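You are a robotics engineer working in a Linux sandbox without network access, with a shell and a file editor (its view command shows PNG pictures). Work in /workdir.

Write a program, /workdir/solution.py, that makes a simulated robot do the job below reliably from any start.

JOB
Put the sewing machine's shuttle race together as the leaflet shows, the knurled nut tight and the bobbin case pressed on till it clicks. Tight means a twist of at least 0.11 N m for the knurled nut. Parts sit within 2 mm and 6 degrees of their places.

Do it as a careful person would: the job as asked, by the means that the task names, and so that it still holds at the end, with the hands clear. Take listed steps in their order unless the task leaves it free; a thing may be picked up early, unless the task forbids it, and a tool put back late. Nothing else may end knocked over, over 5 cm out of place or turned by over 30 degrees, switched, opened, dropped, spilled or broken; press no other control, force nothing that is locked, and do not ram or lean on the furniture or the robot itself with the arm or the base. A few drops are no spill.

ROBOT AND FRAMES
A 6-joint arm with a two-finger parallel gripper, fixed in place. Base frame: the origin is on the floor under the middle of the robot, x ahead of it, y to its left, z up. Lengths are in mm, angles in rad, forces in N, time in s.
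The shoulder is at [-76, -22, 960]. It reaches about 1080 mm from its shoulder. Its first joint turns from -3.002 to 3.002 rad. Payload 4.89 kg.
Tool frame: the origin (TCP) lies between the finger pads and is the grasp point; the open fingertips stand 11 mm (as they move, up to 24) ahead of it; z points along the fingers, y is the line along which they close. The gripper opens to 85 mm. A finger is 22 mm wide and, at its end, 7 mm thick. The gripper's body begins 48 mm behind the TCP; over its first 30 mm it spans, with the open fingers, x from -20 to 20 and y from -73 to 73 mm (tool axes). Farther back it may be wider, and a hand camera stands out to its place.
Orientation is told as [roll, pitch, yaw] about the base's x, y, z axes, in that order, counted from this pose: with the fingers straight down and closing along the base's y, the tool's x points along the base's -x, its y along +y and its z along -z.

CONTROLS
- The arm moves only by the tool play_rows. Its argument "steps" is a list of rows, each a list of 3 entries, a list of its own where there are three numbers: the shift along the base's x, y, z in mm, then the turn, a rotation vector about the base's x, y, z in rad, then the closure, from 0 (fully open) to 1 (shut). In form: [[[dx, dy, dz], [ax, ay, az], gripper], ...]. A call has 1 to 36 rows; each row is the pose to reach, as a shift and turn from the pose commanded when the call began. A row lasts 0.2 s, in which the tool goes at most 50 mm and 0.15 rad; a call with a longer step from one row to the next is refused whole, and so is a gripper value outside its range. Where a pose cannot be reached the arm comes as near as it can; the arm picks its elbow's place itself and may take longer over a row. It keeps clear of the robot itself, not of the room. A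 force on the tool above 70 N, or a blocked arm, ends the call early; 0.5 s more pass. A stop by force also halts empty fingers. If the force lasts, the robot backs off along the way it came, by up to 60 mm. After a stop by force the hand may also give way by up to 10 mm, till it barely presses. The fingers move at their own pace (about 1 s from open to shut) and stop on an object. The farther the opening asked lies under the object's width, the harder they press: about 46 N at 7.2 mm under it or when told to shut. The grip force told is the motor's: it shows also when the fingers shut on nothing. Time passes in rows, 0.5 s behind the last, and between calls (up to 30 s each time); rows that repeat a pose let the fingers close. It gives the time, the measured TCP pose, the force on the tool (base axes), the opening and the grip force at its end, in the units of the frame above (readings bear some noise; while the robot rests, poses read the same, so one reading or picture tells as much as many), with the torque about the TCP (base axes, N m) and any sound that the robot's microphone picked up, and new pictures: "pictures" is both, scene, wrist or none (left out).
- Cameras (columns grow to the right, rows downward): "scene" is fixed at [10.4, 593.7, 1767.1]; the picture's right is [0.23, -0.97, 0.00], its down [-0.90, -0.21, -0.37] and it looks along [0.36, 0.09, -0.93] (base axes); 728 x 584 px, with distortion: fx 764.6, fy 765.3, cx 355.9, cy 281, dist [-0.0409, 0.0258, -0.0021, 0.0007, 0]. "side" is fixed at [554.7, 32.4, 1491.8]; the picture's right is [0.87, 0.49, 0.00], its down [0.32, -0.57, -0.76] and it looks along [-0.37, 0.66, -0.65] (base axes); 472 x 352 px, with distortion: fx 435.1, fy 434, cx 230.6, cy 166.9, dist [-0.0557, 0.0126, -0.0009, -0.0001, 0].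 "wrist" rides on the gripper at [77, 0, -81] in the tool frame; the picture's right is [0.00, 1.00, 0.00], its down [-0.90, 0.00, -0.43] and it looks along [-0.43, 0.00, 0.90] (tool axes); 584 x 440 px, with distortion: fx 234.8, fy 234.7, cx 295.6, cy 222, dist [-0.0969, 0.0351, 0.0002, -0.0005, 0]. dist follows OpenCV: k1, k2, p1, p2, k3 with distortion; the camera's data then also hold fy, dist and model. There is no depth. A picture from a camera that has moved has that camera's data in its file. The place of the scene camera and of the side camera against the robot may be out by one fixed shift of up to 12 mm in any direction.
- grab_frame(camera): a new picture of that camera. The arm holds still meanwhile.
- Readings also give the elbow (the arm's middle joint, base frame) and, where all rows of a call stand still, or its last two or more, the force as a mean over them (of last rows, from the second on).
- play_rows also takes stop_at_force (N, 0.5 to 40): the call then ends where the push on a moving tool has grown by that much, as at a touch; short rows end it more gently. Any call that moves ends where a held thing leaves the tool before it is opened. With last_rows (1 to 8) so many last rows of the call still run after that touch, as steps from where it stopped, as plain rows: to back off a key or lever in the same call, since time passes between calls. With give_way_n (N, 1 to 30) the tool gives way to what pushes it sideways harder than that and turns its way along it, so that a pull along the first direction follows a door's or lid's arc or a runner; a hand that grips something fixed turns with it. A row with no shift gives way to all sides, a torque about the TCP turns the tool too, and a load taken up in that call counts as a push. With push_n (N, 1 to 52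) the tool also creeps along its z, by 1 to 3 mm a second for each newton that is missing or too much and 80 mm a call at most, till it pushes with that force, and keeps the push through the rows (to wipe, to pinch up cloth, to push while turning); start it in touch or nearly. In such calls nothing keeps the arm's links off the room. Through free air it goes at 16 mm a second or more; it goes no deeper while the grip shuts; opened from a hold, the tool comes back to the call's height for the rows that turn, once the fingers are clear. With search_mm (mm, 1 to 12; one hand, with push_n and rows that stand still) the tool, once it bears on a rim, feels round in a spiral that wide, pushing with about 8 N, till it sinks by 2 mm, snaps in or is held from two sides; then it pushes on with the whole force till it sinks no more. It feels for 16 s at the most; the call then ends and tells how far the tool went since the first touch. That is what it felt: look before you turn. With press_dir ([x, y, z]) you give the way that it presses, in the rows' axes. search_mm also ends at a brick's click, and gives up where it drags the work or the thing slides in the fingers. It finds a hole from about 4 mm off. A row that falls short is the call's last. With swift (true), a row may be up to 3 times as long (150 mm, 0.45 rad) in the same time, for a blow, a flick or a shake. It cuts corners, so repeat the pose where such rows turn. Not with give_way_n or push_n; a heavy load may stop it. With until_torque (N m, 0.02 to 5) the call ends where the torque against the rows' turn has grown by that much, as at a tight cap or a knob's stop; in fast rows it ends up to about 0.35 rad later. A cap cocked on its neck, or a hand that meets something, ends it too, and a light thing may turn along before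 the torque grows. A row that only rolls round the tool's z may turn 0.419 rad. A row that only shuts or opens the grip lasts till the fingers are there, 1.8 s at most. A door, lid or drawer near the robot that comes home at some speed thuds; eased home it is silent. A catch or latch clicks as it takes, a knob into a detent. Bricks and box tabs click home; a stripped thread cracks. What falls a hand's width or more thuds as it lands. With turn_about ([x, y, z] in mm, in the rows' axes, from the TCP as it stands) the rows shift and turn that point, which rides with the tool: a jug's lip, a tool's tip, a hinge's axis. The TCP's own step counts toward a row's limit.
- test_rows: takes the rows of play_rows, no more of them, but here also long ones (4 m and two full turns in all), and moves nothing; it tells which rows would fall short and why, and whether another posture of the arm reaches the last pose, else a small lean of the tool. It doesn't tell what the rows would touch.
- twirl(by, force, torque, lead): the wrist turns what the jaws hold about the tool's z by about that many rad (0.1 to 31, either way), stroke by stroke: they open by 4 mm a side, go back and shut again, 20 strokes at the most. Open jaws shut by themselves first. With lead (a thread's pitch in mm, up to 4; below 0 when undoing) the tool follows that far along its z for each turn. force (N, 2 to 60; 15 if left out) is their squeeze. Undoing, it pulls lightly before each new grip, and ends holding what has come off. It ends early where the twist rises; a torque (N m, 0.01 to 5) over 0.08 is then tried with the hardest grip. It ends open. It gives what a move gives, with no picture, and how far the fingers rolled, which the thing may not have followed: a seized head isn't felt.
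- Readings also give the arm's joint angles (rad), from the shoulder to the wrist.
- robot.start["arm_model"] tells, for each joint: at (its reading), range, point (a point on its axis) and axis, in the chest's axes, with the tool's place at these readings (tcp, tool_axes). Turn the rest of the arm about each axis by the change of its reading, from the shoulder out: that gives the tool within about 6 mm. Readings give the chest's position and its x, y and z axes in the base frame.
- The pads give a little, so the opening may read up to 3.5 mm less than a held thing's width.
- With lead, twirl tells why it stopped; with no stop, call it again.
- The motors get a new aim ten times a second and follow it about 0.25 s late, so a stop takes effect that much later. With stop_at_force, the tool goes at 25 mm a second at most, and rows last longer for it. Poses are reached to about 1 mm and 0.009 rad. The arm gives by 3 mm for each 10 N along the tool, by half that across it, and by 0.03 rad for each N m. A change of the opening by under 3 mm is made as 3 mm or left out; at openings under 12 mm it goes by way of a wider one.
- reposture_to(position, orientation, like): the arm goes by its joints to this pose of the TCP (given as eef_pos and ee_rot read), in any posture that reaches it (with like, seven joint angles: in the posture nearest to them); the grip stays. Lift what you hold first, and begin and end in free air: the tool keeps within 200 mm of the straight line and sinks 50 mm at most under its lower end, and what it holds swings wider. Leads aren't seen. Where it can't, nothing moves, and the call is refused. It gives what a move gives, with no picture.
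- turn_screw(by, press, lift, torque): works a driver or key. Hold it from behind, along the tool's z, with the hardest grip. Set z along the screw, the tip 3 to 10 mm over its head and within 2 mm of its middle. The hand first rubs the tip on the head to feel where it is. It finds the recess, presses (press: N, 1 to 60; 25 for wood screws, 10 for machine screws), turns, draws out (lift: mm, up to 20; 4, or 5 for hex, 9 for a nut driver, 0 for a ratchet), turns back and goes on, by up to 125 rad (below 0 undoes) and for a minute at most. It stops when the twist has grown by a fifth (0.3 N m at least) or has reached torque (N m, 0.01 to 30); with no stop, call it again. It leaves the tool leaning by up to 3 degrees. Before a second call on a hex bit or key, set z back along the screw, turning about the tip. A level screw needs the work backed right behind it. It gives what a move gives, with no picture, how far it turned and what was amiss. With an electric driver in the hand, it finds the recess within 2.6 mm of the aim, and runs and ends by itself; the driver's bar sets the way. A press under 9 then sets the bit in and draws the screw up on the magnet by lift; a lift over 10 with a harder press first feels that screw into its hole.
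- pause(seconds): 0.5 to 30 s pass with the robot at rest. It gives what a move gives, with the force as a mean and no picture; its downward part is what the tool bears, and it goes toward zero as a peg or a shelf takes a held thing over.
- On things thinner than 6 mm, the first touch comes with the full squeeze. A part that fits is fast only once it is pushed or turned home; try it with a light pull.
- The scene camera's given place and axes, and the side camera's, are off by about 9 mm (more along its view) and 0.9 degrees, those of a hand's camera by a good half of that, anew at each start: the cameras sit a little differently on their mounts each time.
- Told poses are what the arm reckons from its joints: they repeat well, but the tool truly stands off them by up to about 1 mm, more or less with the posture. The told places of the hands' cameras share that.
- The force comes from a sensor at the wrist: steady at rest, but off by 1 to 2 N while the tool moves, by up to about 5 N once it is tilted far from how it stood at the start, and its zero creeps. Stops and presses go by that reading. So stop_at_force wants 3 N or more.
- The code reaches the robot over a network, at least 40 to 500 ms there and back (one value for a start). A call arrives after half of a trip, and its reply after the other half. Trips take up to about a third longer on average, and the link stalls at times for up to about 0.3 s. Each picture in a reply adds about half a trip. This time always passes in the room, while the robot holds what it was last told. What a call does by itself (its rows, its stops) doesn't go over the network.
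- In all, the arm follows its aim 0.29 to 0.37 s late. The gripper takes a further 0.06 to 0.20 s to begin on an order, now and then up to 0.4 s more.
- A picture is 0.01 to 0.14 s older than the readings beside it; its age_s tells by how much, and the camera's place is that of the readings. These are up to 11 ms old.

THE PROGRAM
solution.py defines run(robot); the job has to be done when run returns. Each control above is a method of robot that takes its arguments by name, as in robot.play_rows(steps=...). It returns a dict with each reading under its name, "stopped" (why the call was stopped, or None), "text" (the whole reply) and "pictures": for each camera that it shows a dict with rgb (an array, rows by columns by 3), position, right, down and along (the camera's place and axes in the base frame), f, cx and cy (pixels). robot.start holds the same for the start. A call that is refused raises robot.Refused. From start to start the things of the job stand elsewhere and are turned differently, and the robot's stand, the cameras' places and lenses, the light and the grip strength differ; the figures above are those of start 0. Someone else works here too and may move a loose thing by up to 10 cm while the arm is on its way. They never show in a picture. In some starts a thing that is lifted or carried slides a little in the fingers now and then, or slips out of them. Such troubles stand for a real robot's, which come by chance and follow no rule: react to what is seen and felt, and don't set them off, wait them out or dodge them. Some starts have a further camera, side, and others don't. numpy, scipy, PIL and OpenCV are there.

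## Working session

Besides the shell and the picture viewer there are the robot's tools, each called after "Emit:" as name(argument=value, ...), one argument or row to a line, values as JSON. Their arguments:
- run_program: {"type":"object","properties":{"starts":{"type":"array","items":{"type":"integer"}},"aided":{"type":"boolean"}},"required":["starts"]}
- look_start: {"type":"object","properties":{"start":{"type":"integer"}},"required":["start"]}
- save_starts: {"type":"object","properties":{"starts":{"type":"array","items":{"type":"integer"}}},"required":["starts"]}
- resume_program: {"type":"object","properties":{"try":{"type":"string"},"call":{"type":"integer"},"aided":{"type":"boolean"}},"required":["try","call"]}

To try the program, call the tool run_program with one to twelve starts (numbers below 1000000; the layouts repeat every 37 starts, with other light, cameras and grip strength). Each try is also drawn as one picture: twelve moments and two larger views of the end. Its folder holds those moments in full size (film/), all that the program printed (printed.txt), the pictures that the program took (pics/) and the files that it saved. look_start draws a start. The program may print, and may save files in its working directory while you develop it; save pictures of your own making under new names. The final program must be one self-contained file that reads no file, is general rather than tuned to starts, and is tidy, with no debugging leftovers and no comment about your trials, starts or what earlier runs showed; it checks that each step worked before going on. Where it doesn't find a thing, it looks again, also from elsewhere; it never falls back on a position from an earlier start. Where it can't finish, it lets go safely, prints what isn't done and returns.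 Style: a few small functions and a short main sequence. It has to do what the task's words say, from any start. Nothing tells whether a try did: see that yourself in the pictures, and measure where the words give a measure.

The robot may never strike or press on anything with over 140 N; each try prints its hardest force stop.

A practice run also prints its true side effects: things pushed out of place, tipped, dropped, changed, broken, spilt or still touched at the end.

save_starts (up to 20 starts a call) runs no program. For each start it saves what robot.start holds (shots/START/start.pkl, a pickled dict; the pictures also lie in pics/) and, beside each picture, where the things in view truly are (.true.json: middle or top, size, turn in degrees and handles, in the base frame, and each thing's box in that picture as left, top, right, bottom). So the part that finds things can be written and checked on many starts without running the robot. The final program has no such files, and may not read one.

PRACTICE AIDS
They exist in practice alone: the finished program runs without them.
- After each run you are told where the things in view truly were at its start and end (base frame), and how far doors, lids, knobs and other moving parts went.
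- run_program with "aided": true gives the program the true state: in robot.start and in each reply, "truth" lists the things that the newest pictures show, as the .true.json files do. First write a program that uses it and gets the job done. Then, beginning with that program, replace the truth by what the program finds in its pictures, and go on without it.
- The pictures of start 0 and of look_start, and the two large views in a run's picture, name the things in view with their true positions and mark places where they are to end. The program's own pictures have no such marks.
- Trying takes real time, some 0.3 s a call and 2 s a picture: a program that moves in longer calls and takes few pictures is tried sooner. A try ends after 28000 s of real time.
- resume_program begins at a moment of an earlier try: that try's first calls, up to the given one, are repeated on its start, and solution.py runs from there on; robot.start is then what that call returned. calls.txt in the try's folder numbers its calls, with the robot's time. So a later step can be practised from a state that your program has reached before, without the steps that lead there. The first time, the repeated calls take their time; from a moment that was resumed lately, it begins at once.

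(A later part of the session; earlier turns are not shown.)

```bash
cd /workdir && cat src/g_steps.py src/y_trace.py
```

```text
# ---------------------------------------------------------------- handling a part

def grasp(bench, part, frame, grip, width):
    """Shuts the fingers on the part, after a last look that it still lies there."""
    arm = bench.arm
    arm.open_to(width + GAPE)
    bench.travel(frame @ grip @ pose(-18 * Z))
    view = arm.look(bench.assembly())
    seen = refine(part.shape, frame, [view], (3, 2, 1.5), (0.5, 0.5, 0.2, 0.005, 0.005, 0.01))
    trace("before pick", part, seen, agreement(part.shape, seen, [view]), inv(frame) @ seen)
    if agreement(part.shape, seen, [view]) < 0.8 * part.proof:
        raise Trouble(f"the {part.name} is no longer where it was")
    if not arm.move(seen @ grip, 6, stop_at_force=6):
        raise Trouble(f"the fingers met something on their way to the {part.name}")
    arm.open_to(0)
    if not arm.holds() or abs(arm.width - width) > 2.5:
        raise Trouble(f"the fingers missed the {part.name}")
    arm.look()
    off = inv(arm.tool) @ seen @ grip
    trace("gripped", part, off, arm.width)
    return pose(off[:3, 3] * (1, 0, 1), turn_of(off) * Y) @ inv(grip)


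def in_hand(bench, part, view):
    """Updates the part's pose in the fingers. It counts as slid only where the picture clearly says so."""
    tool, shape = bench.arm.tool, part.shape
    if not bench.arm.holds():
        raise Trouble(f"the {part.name} slipped out")

    def best(starts, reaches, slack):
        return max((refine(shape, start, [view], reaches, slack, tool) for start in starts),
                   key=lambda frame: merit(part, frame, [view]))

    spins = np.arange(-0.5, 0.51, 0.1) if part.keyed else (0,)
    kept = best([tool @ bench.held @ pose(turn=spin * Z) for spin in spins],
                (2.5, 1.5, 1.5), (0.25, 0.4, 0.5, 0.003, 0.005, 0.05))
    pivot = apply(tool, (lead(bench.arm.width) - 5) * Z)
    slid = best([turned(tool @ pose((x, 0, z)) @ inv(tool) @ kept, pivot, pitch * tool[:3, 1]) for x, z, pitch in
                 ((0, 0, 0), (2.5, 0, 0), (-2.5, 0, 0), (0, 3, 0), (0, 6, 0), (0, 0, 0.2), (0, 0, -0.2))],
                (4, 3, 2, 1.5), (1.5, 0.4, 1.5, 0.003, 0.03, 0.05))
    points = view.edges(shape, kept)[0]
    shift = norm(view.project(apply(slid, points)) - view.project(apply(kept, points)), axis=1).mean()
    trace("in hand", part, kept, agreement(shape, kept, [view]), merit(part, kept, [view]), inv(tool) @ kept @ inv(bench.held),
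          "slid", slid, agreement(shape, slid, [view]), merit(part, slid, [view]), shift)
    frame = slid if shift > 1.1 and merit(part, slid, [view]) > 1.7 * merit(part, kept, [view]) else kept
    if agreement(shape, frame, [view]) < 0.7 * part.proof:
        raise Trouble(f"the {part.name} has slid in the fingers")
    bench.held = inv(tool) @ frame


def hover(bench, part, goal, height):
    """Carries the part to over a goal, and looks at how it sits in the fingers."""
    bench.travel(pose(height * Z) @ goal @ inv(bench.held), part)
    view = bench.arm.look(bench.assembly())
    in_hand(bench, part, view)
    view.screens.append((part.shape, bench.arm.tool @ bench.held))
    return view


def lower(arm, goal):
    """Lowers the tool slowly toward a pose till it bears; gives how far over that pose it stopped."""
    heights = np.linspace(arm.tool[2, 3] - goal[2, 3], -4, 31)[1:]
    arm.play([pose(height * Z) @ goal for height in heights], arm.tool, stop_at_force=4)
    return arm.tool[2, 3] - goal[2, 3]


def let_go(bench, gape=GAPE):
    """Opens a little, backs away along the fingers and upward, then opens fully."""
    arm, bench.held = bench.arm, None
    if arm.holds():
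        arm.open_to(arm.width + gape)
    arm.move(arm.drawn_in(pose(8 * Z) @ arm.tool @ pose(-25 * Z)), 12)
    arm.open_to(85.3)


def set_down(bench, part, goal):
    hover(bench, part, goal, 14)
    lower(bench.arm, pose(-14 * Z) @ bench.arm.tool)
    bench.places[part] = bench.arm.tool @ bench.held
    trace("set down", part, goal, bench.places[part])
    let_go(bench)


def find_way_in(bench, part, seated):
    """Lowers the part, tries a little to each side if it catches, and at last feels round; True if it went in."""
    arm, left = bench.arm, part.entry
    arm.ease_to(pose((left + 5) * Z) @ seated, 0.5)
    for aside in (0 * X, X, -X, Y, -Y):
        goal = pose(0.4 * bench.race[:3, :3] @ aside) @ seated
        arm.ease_to(pose((left + 2.5) * Z) @ goal, 0.33)
        left = lower(arm, goal)
        trace("left", left, inv(bench.race) @ arm.tool @ bench.held)
        if left < part.last + 2.2 or not arm.holds():
            return arm.holds()
    arm.stay(5, push_n=9, search_mm=2.5)
    trace("left after search", arm.tool[2, 3] - seated[2, 3], inv(bench.race) @ arm.tool @ bench.held)
    return arm.holds() and arm.tool[2, 3] - seated[2, 3] < part.last + 2.6


def insert(bench, part, turn):
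    for _ in range(3):
        bench.track([hover(bench, part, bench.seat(part) @ turn, part.entry + 7)])
        if find_way_in(bench, part, bench.seat(part) @ turn @ inv(bench.held)):
            bench.places[part] = bench.seat(part)
            return
    raise Trouble(f"the {part.name} does not go onto its seat")


def tighten(bench):
    """Runs the gripped nut down its thread; True if the twist rose to well over what is asked."""
    bench.held = None
    for _ in range(4):
        stopped = bench.arm.twirl(by=31, torque=0.16, lead=0.8)["stopped"]
        if stopped:
            return "rose to the torque" in stopped
    return False


def retighten(bench, frame, askew):
    """Takes hold of the nut on its stud and tightens it, or takes it off again if it went on askew."""
    held = grasp(bench, nut, frame, *plan(bench, nut, frame)[:2])
    if not askew:
        return tighten(bench)
    for _ in range(4):
        bench.arm.twirl(by=-31, torque=0.4, lead=-0.8)
        if bench.arm.holds():
            bench.held = held
            break
    return False


def clicked(arm):
    return "snap" in arm.heard or "click" in arm.heard


def touch(bench, tool):
    """Sets the shut fingertips lightly on something from above."""
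    bench.arm.open_to(0)
    bench.travel(pose(8 * Z) @ tool)
    lower(bench.arm, tool)


def drag(bench, part, frame):
    """Draws a wedged part into the open under the fingertips."""
    arm, points = bench.arm, apply(frame, part.shape.points)
    top = points[points[:, 2] > points[:, 2].max() - 0.6].mean(0)
    upper, spot = points[points[:, 2] > points[:, 2].mean()], free_spot(bench, part, top)
    way = max((pose(turn=a * DEG * Z)[:3, 0] for a in AROUND), key=lambda way: way @ unit(spot - top) + sum(
        bench.gaps(upper + step * way, part).min() for step in (2, 4, 8, 16, 24)))
    tools = np.array([arm.aimed(top + ahead * way + lead(0) * Z, -Z, roll)
                      for ahead in (-4, 0, 4, 8) for roll in np.arange(-1.6, 1.7, 0.4)])
    room = np.minimum(bench.clearance(tools, hull(0, 0), part), 2) * arm.reaches(tools)
    if room.max() < 0.5:
        raise Lost(f"the hand cannot get at the {part.name}")
    touch(bench, tools[room.argmax()])
    arm.move(pose(20 * way) @ arm.tool, 3, push_n=3)
    bench.places[part] = pose(15 * way) @ frame


def press(bench, frame):
    """Presses the case on with the shut fingertips, ever harder; True if it clicked."""
    arm = bench.arm
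    touch(bench, arm.aimed(apply(frame, 17 * Z) + lead(0) * Z, -Z, 0))
    for push in (14, 24, 34, 44, 52):
        if not clicked(arm):
            arm.stay(5, push_n=push)
    arm.move(pose(20 * Z) @ arm.tool, 8)
    return clicked(arm)


def bring(bench, part, frame):
    """Takes the part to its seat, or to the board for a better grip; True if it came fast on its seat."""
    arm = bench.arm
    grip, width, goal, home = plan(bench, part, frame)
    trace("plan", part, "tool", frame @ grip, "width", width, "goal", goal, home)
    held = grasp(bench, part, frame, grip, width)
    if not arm.move(pose(12 * Z) @ arm.tool, 6, stop_at_force=7):
        raise Trouble(f"the {part.name} does not come up")
    bench.held, arm.heard = held, ""
    if not home:
        set_down(bench, part, goal)
        return False
    insert(bench, part, inv(bench.seat(part)) @ goal)
    fast = tighten(bench) if part is nut else clicked(arm)
    let_go(bench, 7)
    return fast


def clear_hand(bench, part):
    """Puts down what is still carried after a mishap, notes where it should lie, and opens the hand."""
    arm = bench.arm
    if bench.held is not None:
        if arm.holds():
            arm.move(arm.drawn_in(pose(20 * Z) @ arm.tool), 8, stop_at_force=7)
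            middle = apply(arm.tool @ bench.held, part.shape.middle)
            bench.travel(pose(free_spot(bench, part, middle) + 40 * Z - middle) @ arm.tool, part)
            arm.move(pose(-45 * Z) @ arm.tool, 5, stop_at_force=4)
        bench.places[part] = arm.tool @ bench.held
    if arm.closure:
        let_go(bench)


def height_on_seat(bench, part, frame):
    """How far the part stands over its seat; endless if it is not in line with it."""
    off = inv(bench.race @ pose(part.seat)) @ frame
    aside, lean, twist = (1.3, 3.2, 3.5) if part is hook else (2.5, 8, 4.5) if part.last else (1.8, 5, 4.5)
    in_line = (norm(off[:2, 3]) < aside and angle_between(off[:3, 2], Z) < lean * DEG
               and part.keyed * abs(heading(off)) < twist * DEG)
    return abs(off[2, 3]) if in_line else np.inf


def fit(bench, part):
    """Brings one part to its seat, and tries anew from wherever a mishap leaves it."""
    fast = pressed = False
    for _ in range(16):
        try:
            clear_hand(bench, part)
            frame = bench.find(part)
            height = height_on_seat(bench, part, frame)
            if height < 1.5 and (fast or not part.last):
                trace("SEATED", part, frame, inv(bench.race) @ frame)
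                bench.fitted[part] = inv(bench.race) @ bench.places.pop(part)
                return
            if part is nut and height < 7:
                fast = retighten(bench, frame, fast)
            elif part is case and height < 3.3 and not pressed:
                fast, pressed = press(bench, frame), True
            elif not len(open_grips(bench, part, frame)[0]):
                drag(bench, part, frame)
            else:
                fast, pressed = bring(bench, part, frame), False
        except (Trouble, bench.arm.robot.Refused) as trouble:
            trace("TROUBLE", trouble)
            print(f"Trying again: {trouble}.")
    raise Lost(f"the {part.name} would not go on")


def run(robot):
    bench = Bench(Arm(robot))
    for part in PARTS:
        try:
            fit(bench, part)
        except (Lost, robot.Refused) as reason:
            print(f"Stopped: {reason}. Not done:", ", ".join(p.name for p in PARTS if p not in bench.fitted))
            with suppress(Trouble, robot.Refused):
                clear_hand(bench, part)
            break
    else:
        print("The shuttle race is together.")
    bench.arm.move(bench.arm.drawn_in(pose(80 * Z) @ bench.arm.tool))


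def trace(*a):
    pass
```

```bash
cd /workdir && cat src/a_shapes.py src/b_models.py src/c_vision.py
```

```text
"""Puts the shuttle race together: hook, bobbin, ring, nut and case, in the leaflet's order.

Things are found by matching the edges of their shapes to the pictures. Poses are 4 x 4
matrices in the base frame (mm). The race's own frame has its origin on the work board
under the race's middle, x from the stud to the pin and y toward the leaflet.
"""
from contextlib import suppress
from dataclasses import dataclass
from itertools import product

import cv2
import numpy as np
from numpy.linalg import inv, norm
from scipy import fft, ndimage
from scipy.spatial.transform import Rotation

X, Y, Z = np.eye(3)
DEG = np.pi / 180


# ---------------------------------------------------------------- poses and shapes

def pose(at=(0, 0, 0), turn=(0, 0, 0)):
    frame = np.eye(4)
    frame[:3, :3] = Rotation.from_rotvec(turn).as_matrix()
    frame[:3, 3] = at
    return frame


def apply(frame, points):
    """Points carried by one pose, or by each pose of a stack."""
    moved = np.asarray(points, float) @ np.swapaxes(frame[..., :3, :3], -1, -2)
    return moved + (frame[:, None, :3, 3] if frame.ndim == 3 else frame[:3, 3])


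def turn_of(frame):
    return Rotation.from_matrix(frame[..., :3, :3]).as_rotvec()


def heading(frame):
    return np.arctan2(frame[1, 0], frame[0, 0])


def unit(vectors):
    return vectors / (norm(vectors, axis=-1, keepdims=True) + 1e-12)


def angle_between(a, b):
    return np.arccos(np.clip((a * b).sum(-1), -1, 1))


def righting(axis, onto):
    """The turn that brings one direction onto another."""
    return unit(np.cross(axis, onto)) * angle_between(axis, onto)


def turned(frame, about, turn):
    return pose(about, turn) @ pose(-about) @ frame


def line(start, end, facing=(0, 0, 0)):
    """Edge samples: rows of point, direction and, on an outline of a round wall, its normal."""
    count = int(np.clip(norm(end - start) / 1.5, 1, 40))
    return [[start + (end - start) * (i + 0.5) / count, unit(end - start), facing]
            for i in range(count)]


class Box:
    def __init__(self, x, y, z):
        self.spans = np.array([sorted(x), sorted(y), sorted(z)], float)

    def distance(self, x, y, z):
        gaps = [np.abs(v - span.mean()) - np.ptp(span) / 2 for v, span in zip((x, y, z), self.spans)]
        return np.maximum(np.maximum(gaps[0], gaps[1]), gaps[2])

    def edges(self):
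        corners = np.array(list(product(*self.spans)))
        return [sample for a, b in product(corners, corners)
                if (a != b).sum() == 1 and (b >= a).all() for sample in line(a, b)]


class Round:
    """An upright cylinder or cone; with a bore a tube, of which an arc (degrees) may be kept."""

    def __init__(self, radius, z, at=(0, 0), top=None, bore=0, arc=(0, 360)):
        self.radii, self.z, self.at = (radius, top or radius), z, np.array([*at, 0.0])
        self.bore, self.arc = bore, np.radians(arc)

    def distance(self, x, y, z):
        x, y = x - self.at[0], y - self.at[1]
        r, (low, high) = np.sqrt(x * x + y * y), self.z
        wall = self.radii[0] + (self.radii[1] - self.radii[0]) * np.clip((z - low) / (high - low), 0, 1)
        gap = np.maximum(r - wall, np.maximum(low - z, z - high))
        if self.bore:
            gap = np.maximum(gap, self.bore - r)
        if np.ptp(self.arc) < 6:
            aside = np.abs((np.arctan2(y, x) - self.arc.mean() + np.pi) % (2 * np.pi) - np.pi)
            gap = np.maximum(gap, r * (aside - np.ptp(self.arc) / 2))
        return gap

    def spokes(self, count):
        angles = self.arc[0] + np.ptp(self.arc) * (np.arange(count) + 0.5) / count
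        return [np.cos(a) * X + np.sin(a) * Y for a in angles]

    def edges(self):
        rims = [*zip(self.radii, self.z), (self.bore, self.z[1]), (self.bore, self.z[0])]
        found = [[self.at + r * out + z * Z, np.cross(Z, out), 0 * Z] for r, z in rims if r
                 for out in self.spokes(max(8, int(np.ptp(self.arc) * r / 1.5)))]
        if self.radii[0] == self.radii[1]:
            for out in self.spokes(round(np.ptp(self.arc) / (10 * DEG))):
                found += line(*[self.at + r * out + z * Z for r, z in rims[:2]], out)
        if np.ptp(self.arc) < 6:
            for a in self.arc:
                ends = [self.at + r * (np.cos(a) * X + np.sin(a) * Y) + z * Z for r, z in rims]
                for i in range(4):
                    found += line(ends[i - 1], ends[i])
        return found


class Shape:
    """Solids less holes, with samples of the edges that jut out."""

    def __init__(self, solids, holes=()):
        self.solids, self.holes = solids, holes
        rows = np.array([row for piece in (*solids, *holes) for row in piece.edges()], float)
        points, ways, facing = rows.transpose(1, 0, 2)
        across = unit(np.cross(ways, (0.01, 0.02, 1)))
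        probes = [points + 0.2 * (np.cos(a) * across + np.sin(a) * np.cross(ways, across))
                  for a in (np.arange(16) + 0.5) * np.pi / 8]
        buried = (self.distance(np.array(probes)) < 0).sum(0)
        keep = np.where(facing.any(1), np.abs(buried - 8) < 2, (buried > 1) & (buried < 7))
        self.points, self.ways, self.facing = points[keep], ways[keep], facing[keep]
        self.radius = norm(self.points[:, :2], axis=1).max()
        self.middle = (self.points[:, 2].min() + self.points[:, 2].max()) / 2 * Z

    def distance(self, points):
        """About how far points lie outside of the shape (below 0: inside)."""
        xyz = np.moveaxis(points, -1, 0).astype(np.float32, order="C")
        gap = np.minimum.reduce([solid.distance(*xyz) for solid in self.solids])
        for hole in self.holes:
            gap = np.maximum(gap, -hole.distance(*xyz))
        return gap


# ---------------------------------------------------------------- what the things look like

RACE = Shape([
    Box((-59.7, 59.7), (-39.6, 39.6), (0.7, 17.7)), Round(28, (20, 26.4)), Round(28, (26.4, 35.2), bore=21.2),
    Box((-44, -26), (-6.6, 6.6), (20, 35.2)), Box((26, 44), (-6.6, 6.6), (20, 35.2)),
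    Round(21.4, (26.4, 33.7), bore=15.3, arc=(203.7, 336.3)),
    Round(2.65, (35.2, 48.5), (-38, 0)), Round(1.5, (35.2, 44), (38, 0))])
BOARD = Shape([
    Box((-200, 200), (-110, 90), (-9, 0)), Box((-170, -150), (-69, -41), (0, 8)),
    Box((-135, -115), (26, 50), (0, 8)), Box((109, 115), (23, 53), (0, 8)), Box((155, 161), (23, 53), (0, 8))])
BENCH = Shape(RACE.solids + BOARD.solids)
BLOCK = Shape(RACE.solids + [Box((-59, 59), (-39, 39), (0, 20))])
ROOM = Shape(BOARD.solids + [
    Box((-345, 900), (-125, 600), (-60, -9)), Round(7.5, (0, 8), (-100, -50)),
    Box((180, 270), (165, 300), (-9, 16)), Box((133, 900), (290, 600), (-9, 400))])
LEAFLET, LEAFLET_FOOT = Shape([Box((-310, 133), (0, 200), (0, 330))]), pose((0, 146, -9), -35.8 * DEG * X)

HOOK = Shape([
    Round(13.55, (0.5, 6.9)), Round(20.9, (0.5, 9.1), bore=17, arc=(-14.5, 194.5)),
    Round(17.1, (0.5, 3), bore=13.4, arc=(-17, 197)), Round(2.5, (6.9, 19.3))])
BOBBIN = Shape([Round(10.15, (0, 1), bore=2.75), Round(9.8, (1, 10.5), bore=2.75), Round(10.15, (10.5, 11.5), bore=2.75)])
RING = Shape(
    [Round(28, (0.3, 4.1), bore=18.3), Box((-45, -26), (-7.1, 7.1), (0.3, 4.1)), Box((26, 45), (-7.1, 7.1), (0.3, 4.1)),
     Box((-7.45, -5.35), (20, 27), (4.1, 12)), Box((5.35, 7.45), (20, 27), (4.1, 12)),
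     Box((-7.45, -3.3), (20, 27), (4.1, 4.6)), Box((3.3, 7.45), (20, 27), (4.1, 4.6))],
    [Round(2.9, (0.3, 4.1), (-38, 0)), Round(2.1, (0.3, 4.1), (38, 0))])
NUT = Shape([Round(5.8, (0, 3.3), bore=2.55), Round(9.45, (3.3, 15.3), bore=2.55)])
CASE = Shape(
    [Round(12.25, (0, 14.8)), Round(12.25, (14.8, 16.3), top=10.9), Box((-8.7, 8.7), (-3, 3), (16.3, 16.9)),
     Box((-2.1, 2.1), (12, 26), (11, 13.1))],
    [Round(10.6, (0, 13.5))])


def lead(width):
    """How far the fingertips stand ahead of the TCP at this opening."""
    return 24 - (width - 10) ** 2 / 420


def fingers(narrow, wide):
    """All that the fingers sweep between two openings, in the tool's frame."""
    return Shape([Box((-half, half), (side * (narrow / 2 + inner), side * (wide / 2 + outer)), (back, lead(narrow) - short))
                  for side in (-1, 1) for half, inner, outer, back, short in
                  ((11, 0, 7, -15, 0), (12, 6, 13, -20, 13), (14, 6, 22, -48, 24))])


def hull(narrow, wide):
    """Points on the outside of the hand and its camera, with a margin away from the fingertips."""
    inner, outer, tip = narrow / 2, wide / 2, lead(narrow)
    cuts = [(11, inner, tip), (11, (inner + outer + 7) / 2, tip), (11, outer + 7, tip), (11, inner, tip - 9),
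            (11, outer + 8, tip - 10), (11, inner, tip - 20), (13, outer + 14, tip - 20), (12, inner, tip - 34),
            (16, outer + 22, tip - 34), (20, outer + 32, tip - 50), (25, 78, -44), (25, 45, -44), (25, 15, -44),
            (25, 78, -80), (50, 15, -74), (35, 42, -74), (50, 15, -115), (35, 42, -115), (52, 20, -160)]
    camera = product((50, 78, 106), (-30, 0, 30), (-58, -115))
    return np.array([(k * x, side * y, z) for x, y, z in cuts for k in (-1, -0.5, 0, 0.5, 1) for side in (-1, 1)]
                    + list(camera))


# ---------------------------------------------------------------- vision

def grain(image):
    """Edge directions as doubled angles: about 1 in size on a clear edge, 0 on plain ground."""
    slope = cv2.Scharr(image, -1, 1, 0) + 1j * cv2.Scharr(image, -1, 0, 1)
    power = (np.abs(slope) ** 2).sum(2)
    floor = 8 * np.median(power[power > 0]) + 3000 if power.any() else 1
    return ((slope ** 2).sum(2) / (power + floor)).astype(np.complex64)


def square_to(runs):
    return unit(runs)[:, ::-1] * (-1, 1)


class View:
    """One picture, its camera's pose, and the (shape, pose) pairs that may hide things in it."""

    def __init__(self, picture, mount=np.eye(4), screens=()):
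        axes = np.transpose([picture[key] for key in ("right", "down", "along")])
        self.told = pose(picture["position"], turn_of(axes))
        self.pose, self.screens, self.lens = self.told @ mount, list(screens), picture
        self.image = cv2.GaussianBlur(16 * np.sqrt(picture["rgb"].astype(np.float32) + 8), (0, 0), 0.6)
        self.grain = grain(self.image)
        self.noise = 3 + 2 * np.median(norm(self.image[:, 1:] - self.image[:, :-1], axis=2))

    @property
    def eye(self):
        return self.pose[:3, 3]

    def project(self, points):
        local = (points - self.eye) @ self.pose[:3, :3]
        depth = np.maximum(local[..., 2], 0.4 * norm(local, axis=-1))
        x, y = local[..., 0] / depth, local[..., 1] / depth
        (k1, k2, p1, p2, k3), lens, r2 = self.lens["dist"], self.lens, x * x + y * y
        bulge = 1 + r2 * (k1 + r2 * (k2 + r2 * k3))
        u = x * bulge + 2 * p1 * x * y + p2 * (r2 + 2 * x * x)
        v = y * bulge + 2 * p2 * x * y + p1 * (r2 + 2 * y * y)
        return np.stack([lens["f"] * u + lens["cx"], lens["fy"] * v + lens["cy"]], -1)

    def sample(self, pixels):
        return cv2.remap(self.image, pixels.astype(np.float32), None, cv2.INTER_CUBIC,
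                         borderMode=cv2.BORDER_REPLICATE)

    def edges(self, shape, frame, quick=False):
        """The shape's edge samples that can be seen: points and directions in its own frame."""
        rays = unit(apply(inv(frame), self.eye) - shape.points)
        pick = np.flatnonzero(np.abs((rays * shape.facing).sum(1)) < np.sin(5 * DEG))
        steps = (np.geomspace(2.7, 32, 11) if quick else np.geomspace(2.7, 120, 45)) - 2
        paths = shape.points[pick, None] + steps[:, None] * rays[pick, None]
        free = shape.distance(paths).min(1) > -0.15
        for other, place in () if quick else self.screens:
            if other is not shape:
                free[free] = other.distance(apply(inv(place) @ frame, paths[free])).min(1) > -0.5
        pixels = self.project(apply(frame, shape.points[pick]))
        free &= ((pixels > 5) & (pixels < np.array(self.image.shape[1::-1]) - 6)).all(1)
        return shape.points[pick[free]], shape.ways[pick[free]]

    def match(self, shape, frame, reach):
        """Pairs each visible sample with an edge in the picture, at most reach pixels across.

        Gives the samples, the pixels found, the edges' run in the picture and the pairs' weights.
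        """
        points, ways = self.edges(shape, frame)
        pixels = self.project(apply(frame, points))
        run = 1.5 * (self.project(apply(frame, points + ways)) - pixels)
        if not len(points):
            return points, pixels, run, np.zeros(0)
        across, steps = square_to(run), np.arange(-reach - 0.75, reach + 0.8, 0.25)
        profile = np.mean([self.sample((pixels + k * unit(run))[:, None] + steps[:, None] * across[:, None])
                           for k in (-1.2, 0, 1.2)], 0)
        slope, steps = norm(profile[:, 4:] - profile[:, :-4], axis=2), steps[3:-3]
        before, peak, after = slope[:, :-2], slope[:, 1:-1], slope[:, 2:]
        merit = (peak >= before) * (peak > after) * np.sqrt(peak) * np.exp(-(steps / reach) ** 2)
        best = np.arange(len(points)), merit.argmax(1)
        bend = np.minimum(before[best] + after[best] - 2 * peak[best], -1e-6)
        offset = steps[best[1]] + np.clip((before[best] - after[best]) / bend / 8, -0.25, 0.25)
        weight = (merit[best] > 0) * peak[best] ** 2 / (peak[best] ** 2 + self.noise ** 2)
        return points, pixels + offset[:, None] * across, run, weight

    def support(self, shape, frame):
        """Pixels of the shape's edges that the picture bears out, and pixels of them in view."""
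        points, found, run, weight = self.match(shape, frame, 2)
        pixels, length, way = self.project(apply(frame, points)), norm(run, axis=1), unit(run) @ (1, 1j)
        apart = ((pixels[:, None] - pixels) @ (1, 1j)) * way.conj()
        alike = np.maximum(((way[:, None] * way.conj()) ** 2).real, 0)
        length /= np.maximum((np.exp(-apart.real ** 2 / 12 - apart.imag ** 2 / 2) * alike) @ length / 6.2, 1)
        seen = -(ndimage.map_coordinates(self.grain, found.T[::-1], order=1) * way.conj() ** 2).real
        seen *= (weight > 0) * np.exp(-0.8 * norm(found - pixels, axis=1) ** 2)
        return np.array([seen @ length, length.sum() + 1e-6])

    def misfit(self, frame, matched):
        points, pixels, run, weight = matched
        return weight * ((self.project(apply(frame, points)) - pixels) * square_to(run)).sum(1)

    def spots(self, known, level):
        """Points at a height where the picture is busy with edges that no known thing explains."""
        plain = np.ones(self.grain.shape, bool)
        for shape, frame in known:
            pixels = self.project(apply(frame, self.edges(shape, frame)[0])).astype(int)
            plain[pixels[:, 1], pixels[:, 0]] = False
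        field = self.grain * np.abs(self.grain) ** 3 * (ndimage.distance_transform_edt(plain) > 5)
        busy = ndimage.gaussian_filter(np.abs(field), 7) - np.abs(ndimage.gaussian_filter(field, 7))
        rows, columns = np.nonzero((busy == ndimage.maximum_filter(busy, 27)) & (busy > 0.04))
        lens = self.lens
        matrix = np.array([[lens["f"], 0, lens["cx"]], [0, lens["fy"], lens["cy"]], [0, 0, 1]])
        flat = [cv2.undistortPoints(np.float32(pixel), matrix, np.array(lens["dist"])).ravel()
                for pixel in zip(columns, rows)]
        rays = [self.pose[:3, :3] @ (*xy, 1) for xy in flat]
        return [self.eye + ray * (level - self.eye[2]) / ray[2] for ray in rays]

    def yellowness(self, centre):
        """About 0.6 on brass, 0.25 on wood and 0 on steel."""
        pixels = self.project(centre + np.array(list(product((-4, 0, 4), repeat=3))))
        red, green, blue = np.median((self.sample(pixels[None])[0] / 16) ** 2, 0)
        return (green - blue) / red


def sweep(shape, views, frames, half, step, rises=(0,)):
    """Slides the shape, in each of the poses, up to half mm aside and up by each of the rises.

    Gives (score, pose) for the best place of each, the best first.
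    """
    centre = np.mean([apply(frame, shape.middle) for frame in frames], 0)
    size = fft.next_fast_len(int(2 * (half + 1.2 * shape.radius + 8) / step))
    ticks = np.arange(size) - size // 2
    ground = centre + step * np.stack([*np.meshgrid(ticks, ticks), np.zeros((size, size))], -1)
    blur = np.exp(-14 * (fft.fftfreq(size) ** 2 + fft.fftfreq(size)[:, None] ** 2)).astype(np.float32)
    fields = [blur * fft.fft2(grain(view.sample(view.project(ground)))) for view in views]
    near, found = np.flatnonzero(np.abs(ticks) * step <= half), []

    def cell(view, points):
        rays = points - view.eye
        flat = (view.eye + rays * (centre[2] - view.eye[2]) / rays[:, 2:] - centre) / step
        return flat[:, 0] + 1j * flat[:, 1]

    for frame in frames:
        total, length = 0, 1
        for view, field in zip(views, fields):
            points, ways = view.edges(shape, frame, quick=True)
            spots = cell(view, apply(frame, points))
            along, spots = (cell(view, apply(frame, points + ways)) - spots) * step, np.round(spots)
            stamp = np.zeros((size, size), np.complex64)
            np.add.at(stamp, (spots.imag.astype(int), spots.real.astype(int)), -along * np.sign(along))
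            stamp /= np.maximum(np.abs(stamp) / 1.5, 1)
            score = fft.ifft2(field * fft.fft2(stamp).conj()).real
            total += np.array([score[np.ix_((near + int(k.imag)) % size, (near + int(k.real)) % size)]
                               for k in np.round(cell(view, centre + np.outer(rises, Z)))])
            length += np.abs(stamp).sum()
        level, row, column = np.unravel_index(total.argmax(), total.shape)
        shift = step * ticks[near[column]], step * ticks[near[row]], rises[level]
        found.append((total.max() / np.sqrt(length * len(views)), pose(shift) @ frame))
    return sorted(found, key=lambda hit: -hit[0])


def refine(shape, frame, views, reaches=(4, 3, 2, 1.5), slack=(9, 9, 9, 0.3, 0.3, 0.3), along=np.eye(4)):
    """Fits a pose to the pictures. Slack is how far it may shift and turn, in the given axes."""
    axes, change = pose(apply(frame, shape.middle), turn_of(along)), np.zeros(6)

    def placed(v):
        return axes @ pose(v[:3] * slack[:3], v[3:] * slack[3:]) @ inv(axes) @ frame

    for reach in reaches:
        matches = [view.match(shape, placed(change), reach) for view in views]

        def errors(v):
            moved = placed(v)
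            return np.concatenate([view.misfit(moved, m) for view, m in zip(views, matches)])

        change = settle(errors, change, reach)
    return placed(change)


def agreement(shape, frame, views):
    """How well the pictures bear a pose out: 0.45 and more where it is right."""
    return np.divide(*np.sum([view.support(shape, frame) for view in views], 0))


def settle(errors, start, reach):
    """Robust Gauss-Newton steps on pixel errors, with a unit prior on every unknown."""
    values = start.copy()
    for _ in range(3):
        now = errors(values)
        slopes = np.array([(errors(values + 1e-3 * axis) - now) / 1e-3 for axis in np.eye(len(values))])
        weighted = slopes / (1 + (now / (0.3 * reach)) ** 2)
        values -= np.linalg.solve(weighted @ slopes.T + np.eye(len(values)), weighted @ now + values)
    return values


def calibrate(race, board, views):
    """The poses of the race and the board, and how the hand camera truly sits against its told pose."""
    def unpack(v):
        mount = pose(6 * v[7:10], 0.01 * v[10:])
        for view in views:
            view.pose = view.told @ mount
        moved = race @ pose(20 * v[:3], 0.05 * v[3] * Z)
        return moved, moved @ inv(race) @ board @ pose((*2 * v[4:6], 0), 0.01 * v[6] * Z), mount

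    def errors(v):
        places = unpack(v)
        return np.concatenate([view.misfit(places[which], matched) for view, which, matched in matches])

    values, matches = np.zeros(13), []
    for view in views:
        guess = sweep(RACE, [view], [race], 25, 1)[0][1]
        guess = refine(RACE, guess, [view], (5, 4, 3, 2), (9, 9, 9, 0.02, 0.02, 0.02))
        matches.append((view, 0, view.match(RACE, guess, 2)))
    for reach in (40, 10, 4, 4, 3, 2, 1.5):
        values = settle(errors, values, reach)
        if reach < 10:
            matches = [(view, which, view.match(shape, unpack(values)[which], reach))
                       for view in views for which, shape in enumerate((RACE, BOARD))]
    return unpack(values)
```

```bash
cd /workdir && cat src/c_wparts.py; cat st.py show.py
```

```text
# ---------------------------------------------------------------- the loose parts

def attitudes(shape, leans, headings=range(0, 360, 15), spins=(0,)):
    """Poses of a shape that rests on level ground with its middle over the origin (degrees)."""
    frames = [pose(turn=h * DEG * Z) @ pose(turn=lean * DEG * X) @ pose(turn=spin * DEG * Z)
              for lean, h, spin in product(leans, headings, spins)]
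    for frame in frames:
        frame[:3, 3] = -apply(frame, shape.middle) * (1, 1, 0) - apply(frame, shape.points)[:, 2].min() * Z
    return frames


def flipped(height, axis):
    return pose(2 * height * Z, np.pi * axis)


def grips(at, span, width, closings):
    """Tool poses that pinch an upright strip of a part: (pose, width, length of strip in the pads)."""
    strip, found = np.array(at) + np.linspace(*span, 40)[:, None] * Z, []
    for closing, pitch in product(closings, range(-180, 180, 15)):
        frame = pose(strip.mean(0), closing * DEG * Z) @ pose(turn=pitch * DEG * Y) @ DOWN
        x, _, z = apply(inv(frame), strip).T
        for aside, depth in product((0, -5, 5, -8, 8) if pitch else (0, -6, 6), np.arange(-3, 9, 1.5 if pitch else 0.5)):
            length = np.ptp(span) * np.mean((np.abs(x - aside) < 10.5) & (z < depth))
            if length > min(4.5, 0.55 * np.ptp(span)):
                tool = frame.copy()
                tool[:3, 3] += frame[:3, :3] @ (aside, 0, depth - lead(width))
                found.append((tool, width, length - 0.15 * abs(aside)))
    return found


def end_grips(length):
    """The same for a round part that is pinched by its flat ends."""
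    across = pose(length / 2 * Z, np.pi / 2 * X)
    return [(across @ tool, width, span) for tool, width, span in grips((0, 0, 0), (-7, 7), length, (0, 180))]


@dataclass(eq=False)
class Part:
    name: str
    shape: Shape
    lies: list      # groups of attitudes in which it may be found
    twins: list     # turns of it that look much alike
    grips: list
    seat: tuple     # its place in the race's frame
    entry: float    # the height over its seat at which it first meets the race
    last: float     # how much of that it goes only by being screwed or pressed
    keyed: bool     # whether it has to face one way on its seat
    tipping: float  # the lean (degrees) from which it surely falls back upright
    proof: float    # the agreement with the pictures from which it counts as found


DOWN = pose(turn=np.pi * Y)
AROUND, ASKEW = range(0, 360, 15), range(0, 360, 60)
SPINS = [pose(turn=a * Z) for a in (-0.25, -0.1, 0.1, 0.25)]
NUDGES = [pose(turn=0.1 * axis) for axis in (X, -X, Y, -Y)] + [pose(2.5 * Z), pose(-2.5 * Z)]

hook = Part(
    "shuttle hook", HOOK,
    [attitudes(HOOK, [0]), attitudes(HOOK, [22], ASKEW, AROUND), attitudes(HOOK, [150], spins=[180])], SPINS,
    grips((0, 0, 0), (7, 18.5), 5, AROUND) + grips((0, 0, 0), (0.5, 9), 41.8, (90, 270)),
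    (0, 0, 26.5), 10, 0, True, 55, 0.42)
bobbin = Part(
    "bobbin", BOBBIN,
    [attitudes(BOBBIN, [0], [0]), attitudes(BOBBIN, [25], ASKEW), attitudes(BOBBIN, [90])], [],
    grips((0, 0, 0), (0, 11.5), 20.3, AROUND) + end_grips(11.5), (0, 0, 33.8), 14, 0, False, 40, 0.38)
ring = Part(
    "race ring", RING,
    [attitudes(RING, [0], range(0, 180, 10)), attitudes(RING, [14], ASKEW, range(0, 180, 10))],
    [pose(turn=np.pi * Z), flipped(2.2, X), flipped(2.2, Y)],
    grips((0, 23.5, 0), (4.1, 12), 14.9, (90, 270)) + grips((0, 0, 0), (0.3, 4.1), 56, AROUND)
    + grips((-41, 0, 0), (0.3, 4.1), 14.2, (0, 180)) + grips((41, 0, 0), (0.3, 4.1), 14.2, (0, 180)),
    (0, 0, 36.6), 15, 0, True, 70, 0.36)
nut = Part(
    "knurled nut", NUT,
    [attitudes(NUT, [0, 180], [0]), attitudes(NUT, [25, 155], ASKEW), attitudes(NUT, [90])], [flipped(9.3, X)],
    grips((0, 0, 0), (3, 15.3), 19.6, AROUND) + end_grips(15.3), (-38, 0, 41.3), 10.5, 4.7, False, 20, 0.3)
case = Part(
    "bobbin case", CASE,
    [attitudes(CASE, [0]), attitudes(CASE, [24], ASKEW, AROUND), attitudes(CASE, [180]),
     attitudes(CASE, [90], spins=[-115, 115])], SPINS + [flipped(8, Y)],
    grips((0, 0, 0), (0, 14.8), 24.5, AROUND) + end_grips(16.9), (0, 0, 33.2), 14, 1.7, True, 35, 0.35)
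PARTS = hook, bobbin, ring, nut, case


def sunk(part, frame, view):
    """How deep a pose would bury the part in the known things, beyond the error of a fit."""
    points = apply(frame, part.shape.points[::3])
    return max([0] + [-1.5 - shape.distance(apply(inv(place), points)).min() for shape, place in view.screens])


def merit(part, frame, views):
    """Rewards edges that are borne out, and a little the right side up."""
    seen, due = np.mean([view.support(part.shape, frame) for view in views], 0)
    return seen - 0.2 * due + 4 * frame[2, 2] - 30 * sunk(part, frame, views[0])


def right_colour(part, frame, views):
    """Tells the nut from the bobbin, which is of much the same shape."""
    brass = np.mean([view.yellowness(apply(frame, part.shape.middle)) for view in views]) > 0.36
    return part not in (bobbin, nut) or brass == (part is nut)


def likeness(part, frame, views):
    """The agreement of the edges, but none where the colour is wrong or the pose cannot be."""
    possible = right_colour(part, frame, views) and sunk(part, frame, views[0]) < 0.5
    return agreement(part.shape, frame, views) * possible


def best_fit(part, frames, views, reaches=(4, 3, 2, 1.5)):
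    return max((refine(part.shape, frame, views, reaches) for frame in frames),
               key=lambda frame: (right_colour(part, frame, views), merit(part, frame, views)))


def glimpse(part, view, ground):
    """A rough pose for the part near a point of the board, from one distant view."""
    return best_fit(part, [frame for group in part.lies for _, frame in sweep(
        part.shape, [view], pose(ground) @ group, 8 + 0.9 * part.shape.radius, 1.4)[:3]], [view], (3, 2))


def identify(part, views, ground, thorough):
    """The pose that fits close views best, of the usual ones or of all that the part may have near a point."""
    unusual = [attitudes(part.shape, [lean], range(0, 360, 24), range(0, 360, 30) if part.keyed else [0])
               for lean in (45, 70, 90, 115, 140, 165) if thorough]
    best = best_fit(part, [frame for group in part.lies + unusual for _, frame in sweep(
        part.shape, views, pose(ground) @ group, 28, 1, np.arange(-12, 25, 2.5))[:3]], views)
    for changes in (NUDGES, part.twins, NUDGES, part.twins):
        best = best_fit(part, [best] + [best @ change for change in changes], views, (2.5, 1.5, 1.5))
    if abs(best[2, 2]) > np.cos(16 * DEG):
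        level = turned(best, apply(best, 2 * part.shape.middle), righting(best[:3, 2], np.sign(best[2, 2]) * Z))
        level = refine(part.shape, level, views, (2, 1.5, 1.5), (9, 9, 9, 0, 0, 0.3))
        if merit(part, level, views) > merit(part, best, views) - 10:
            return level
    return best
import sys,glob,re
for d in sorted(glob.glob(f'runs/{sys.argv[1]}_*')):
    s=d.split('start')[-1]+':'
    for l in open(d+'/log.txt'):
        if m:=re.search(r'\] plan (\w+ ?\w*) tool.*(True|False)',l): s+=' | '+m[1].split()[-1][0].upper()+('' if m[2]=='True' else '*')
        elif m:=re.search(r'\] left (after search )?(\S+)',l): s+=(' s' if m[1] else ' ')+m[2][:-1]
        elif m:=re.search(r'since the first touch: \[(\S+), (\S+),',l): s+=f'({m[1]},{m[2]})'
        elif 'TROUBLE' in l: s+=' !'+l.split('TROUBLE')[1].strip()[-18:]
        elif m:=re.search(r'twirl.*-> \[.* (\S+)\] F.*stopped=(\w+)',l): s+=f' t{m[1]}'+('' if m[2]=='None' else '!')
        elif m:=re.search(r"push_n': (\d+).*heard",l): s+=f' snap{m[1]}'
        elif m:=re.search(r'SEATED.*@\((\S+) (\S+) (\S+) \| yaw (\S+) tilt (\S+)\)',l): s+=f' ={m[3]}'
    print(s)
from data import *
import sys
# show.py run x,y,z half pic...   (pic numbers as in log.txt)
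race,mount,pics=pickle.load(open(sys.argv[1]+'/pics.pkl','rb'))
c=apply(race,eval(sys.argv[2])); half=float(sys.argv[3]); ims=[]
for k in sys.argv[4:]:
    p=pics[int(k)-1]; v=View(p['pictures']['wrist'],mount)
    im=crop(v,c,half,400) if half else cv2.resize(v.lens['rgb'][...,::-1],(584,440))
    cv2.putText(im,k,(5,20),0,0.7,(0,255,255),2); ims.append(im)
cv2.imwrite('v/a.png',sheet(ims,min(len(ims),4 if half else 3)))
```

Emit:
resume_program(
  try="runs/012_start54",
  call=341,
  aided=true,
)

```text
start 54: the program ran to its end; ended at 1717 s after 244 calls; force stops 5, the hardest at 536 N; side effects: race board is still touched; pressed on sewing table with the arm or base; picture: runs/013_start54/film.png
truly, at the start (base frame, mm): shuttle hook middle [399.0, 626.0, 777.0], turned -98.0 degrees; orange bobbin middle [378.0, 690.0, 781.0], turned -45.0 degrees; race ring middle [612.0, 670.0, 770.0], turned -41.0 degrees; knurled nut middle [533.0, 468.0, 775.0], turned 177.0 degrees; bobbin case middle [407.0, 795.0, 777.0], turned 21.0 degrees
truly, at the end (base frame, mm): shuttle hook middle [548.0, 682.0, 803.0], turned -50.0 degrees; orange bobbin middle [545.0, 680.0, 806.0], turned -71.0 degrees; race ring middle [545.0, 679.0, 809.0], turned -52.0 degrees; knurled nut middle [521.0, 749.0, 776.0], turned 123.0 degrees; bobbin case middle [493.0, 873.0, 776.0], turned -60.0 degrees; shuttle race block middle [546.0, 679.0, 792.0], turned -52.0 degrees; shuttle race work board middle [546.0, 683.0, 768.0], turned -54.0 degrees; shuttle race leaflet middle [626.0, 913.0, 891.0], turned -51.0 degrees; left table drawer middle [397.0, 751.0, 666.0], slid to 0.0 (shut 0.0, open 240.0); table leaf middle [721.0, 1006.0, 749.0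], turned to -0.0 degrees (shut 0.0, open 119.0); phone pouch middle [874.0, 746.0, 765.0], its own corners [[737.0, 659.0, 759.0], [804.0, 592.0, 759.0], [1000.0, 779.0, 761.0], [921.0, 885.0, 764.0]], 100% lying open
truly, parts that move: left table drawer slides from 0 (shut) to 240 (open) mm: 0 at the start, 0 to 0 on the way, 0 at the end; table leaf turns from 0 (shut) to 119 (open) degrees: -0 at the start, -0 to -0 on the way, -0 at the end; thread take-up lever slides from -35 (shut) to 12 (open) mm: -35 at the start, -35 to -35 on the way, -35 at the end; needle bar slides from -3 (shut) to 29 (open) mm: 29 at the start, 29 to 29 on the way, 29 at the end; thread tension dial turns from -120 (shut) to 120 (open) degrees: 0 at the start, 0 to 0 on the way, 0 at the end; presser foot slides from 0 (shut) to 10 (open) mm: 1 at the start, 1 to 1 on the way, 1 at the end; slide plate slides from 0 (shut) to 52 (open) mm: 0 at the start, 0 to 0 on the way, 0 at the end; stitch length lever turns from 30 (shut) to -28 (open) degrees: 22 at the start, 22 to 22 on the way, 22 at the end
Trying again: the knurled nut is no longer where it was.
Trying again: the knurled nut is no longer where it was.
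Trying again: the knurled nut is no longer where it was.
Trying again: the knurled nut is no longer where it was.
Trying again: the knurled nut is no longer where it was.
Trying again: the knurled nut is no longer where it was.
Trying again: the knurled nut is no longer where it was.
Trying again: the knurled nut is no longer where it was.
Trying again: a move was stopped.
Trying again: a move was stopped.
Trying again: a move was stopped.
Trying again: a move was stopped.
Stopped: the knurled nut would not go on. Not done: knurled nut, bobbin case
calls 244 pics 66 clock 1717.2 cpu 82
```

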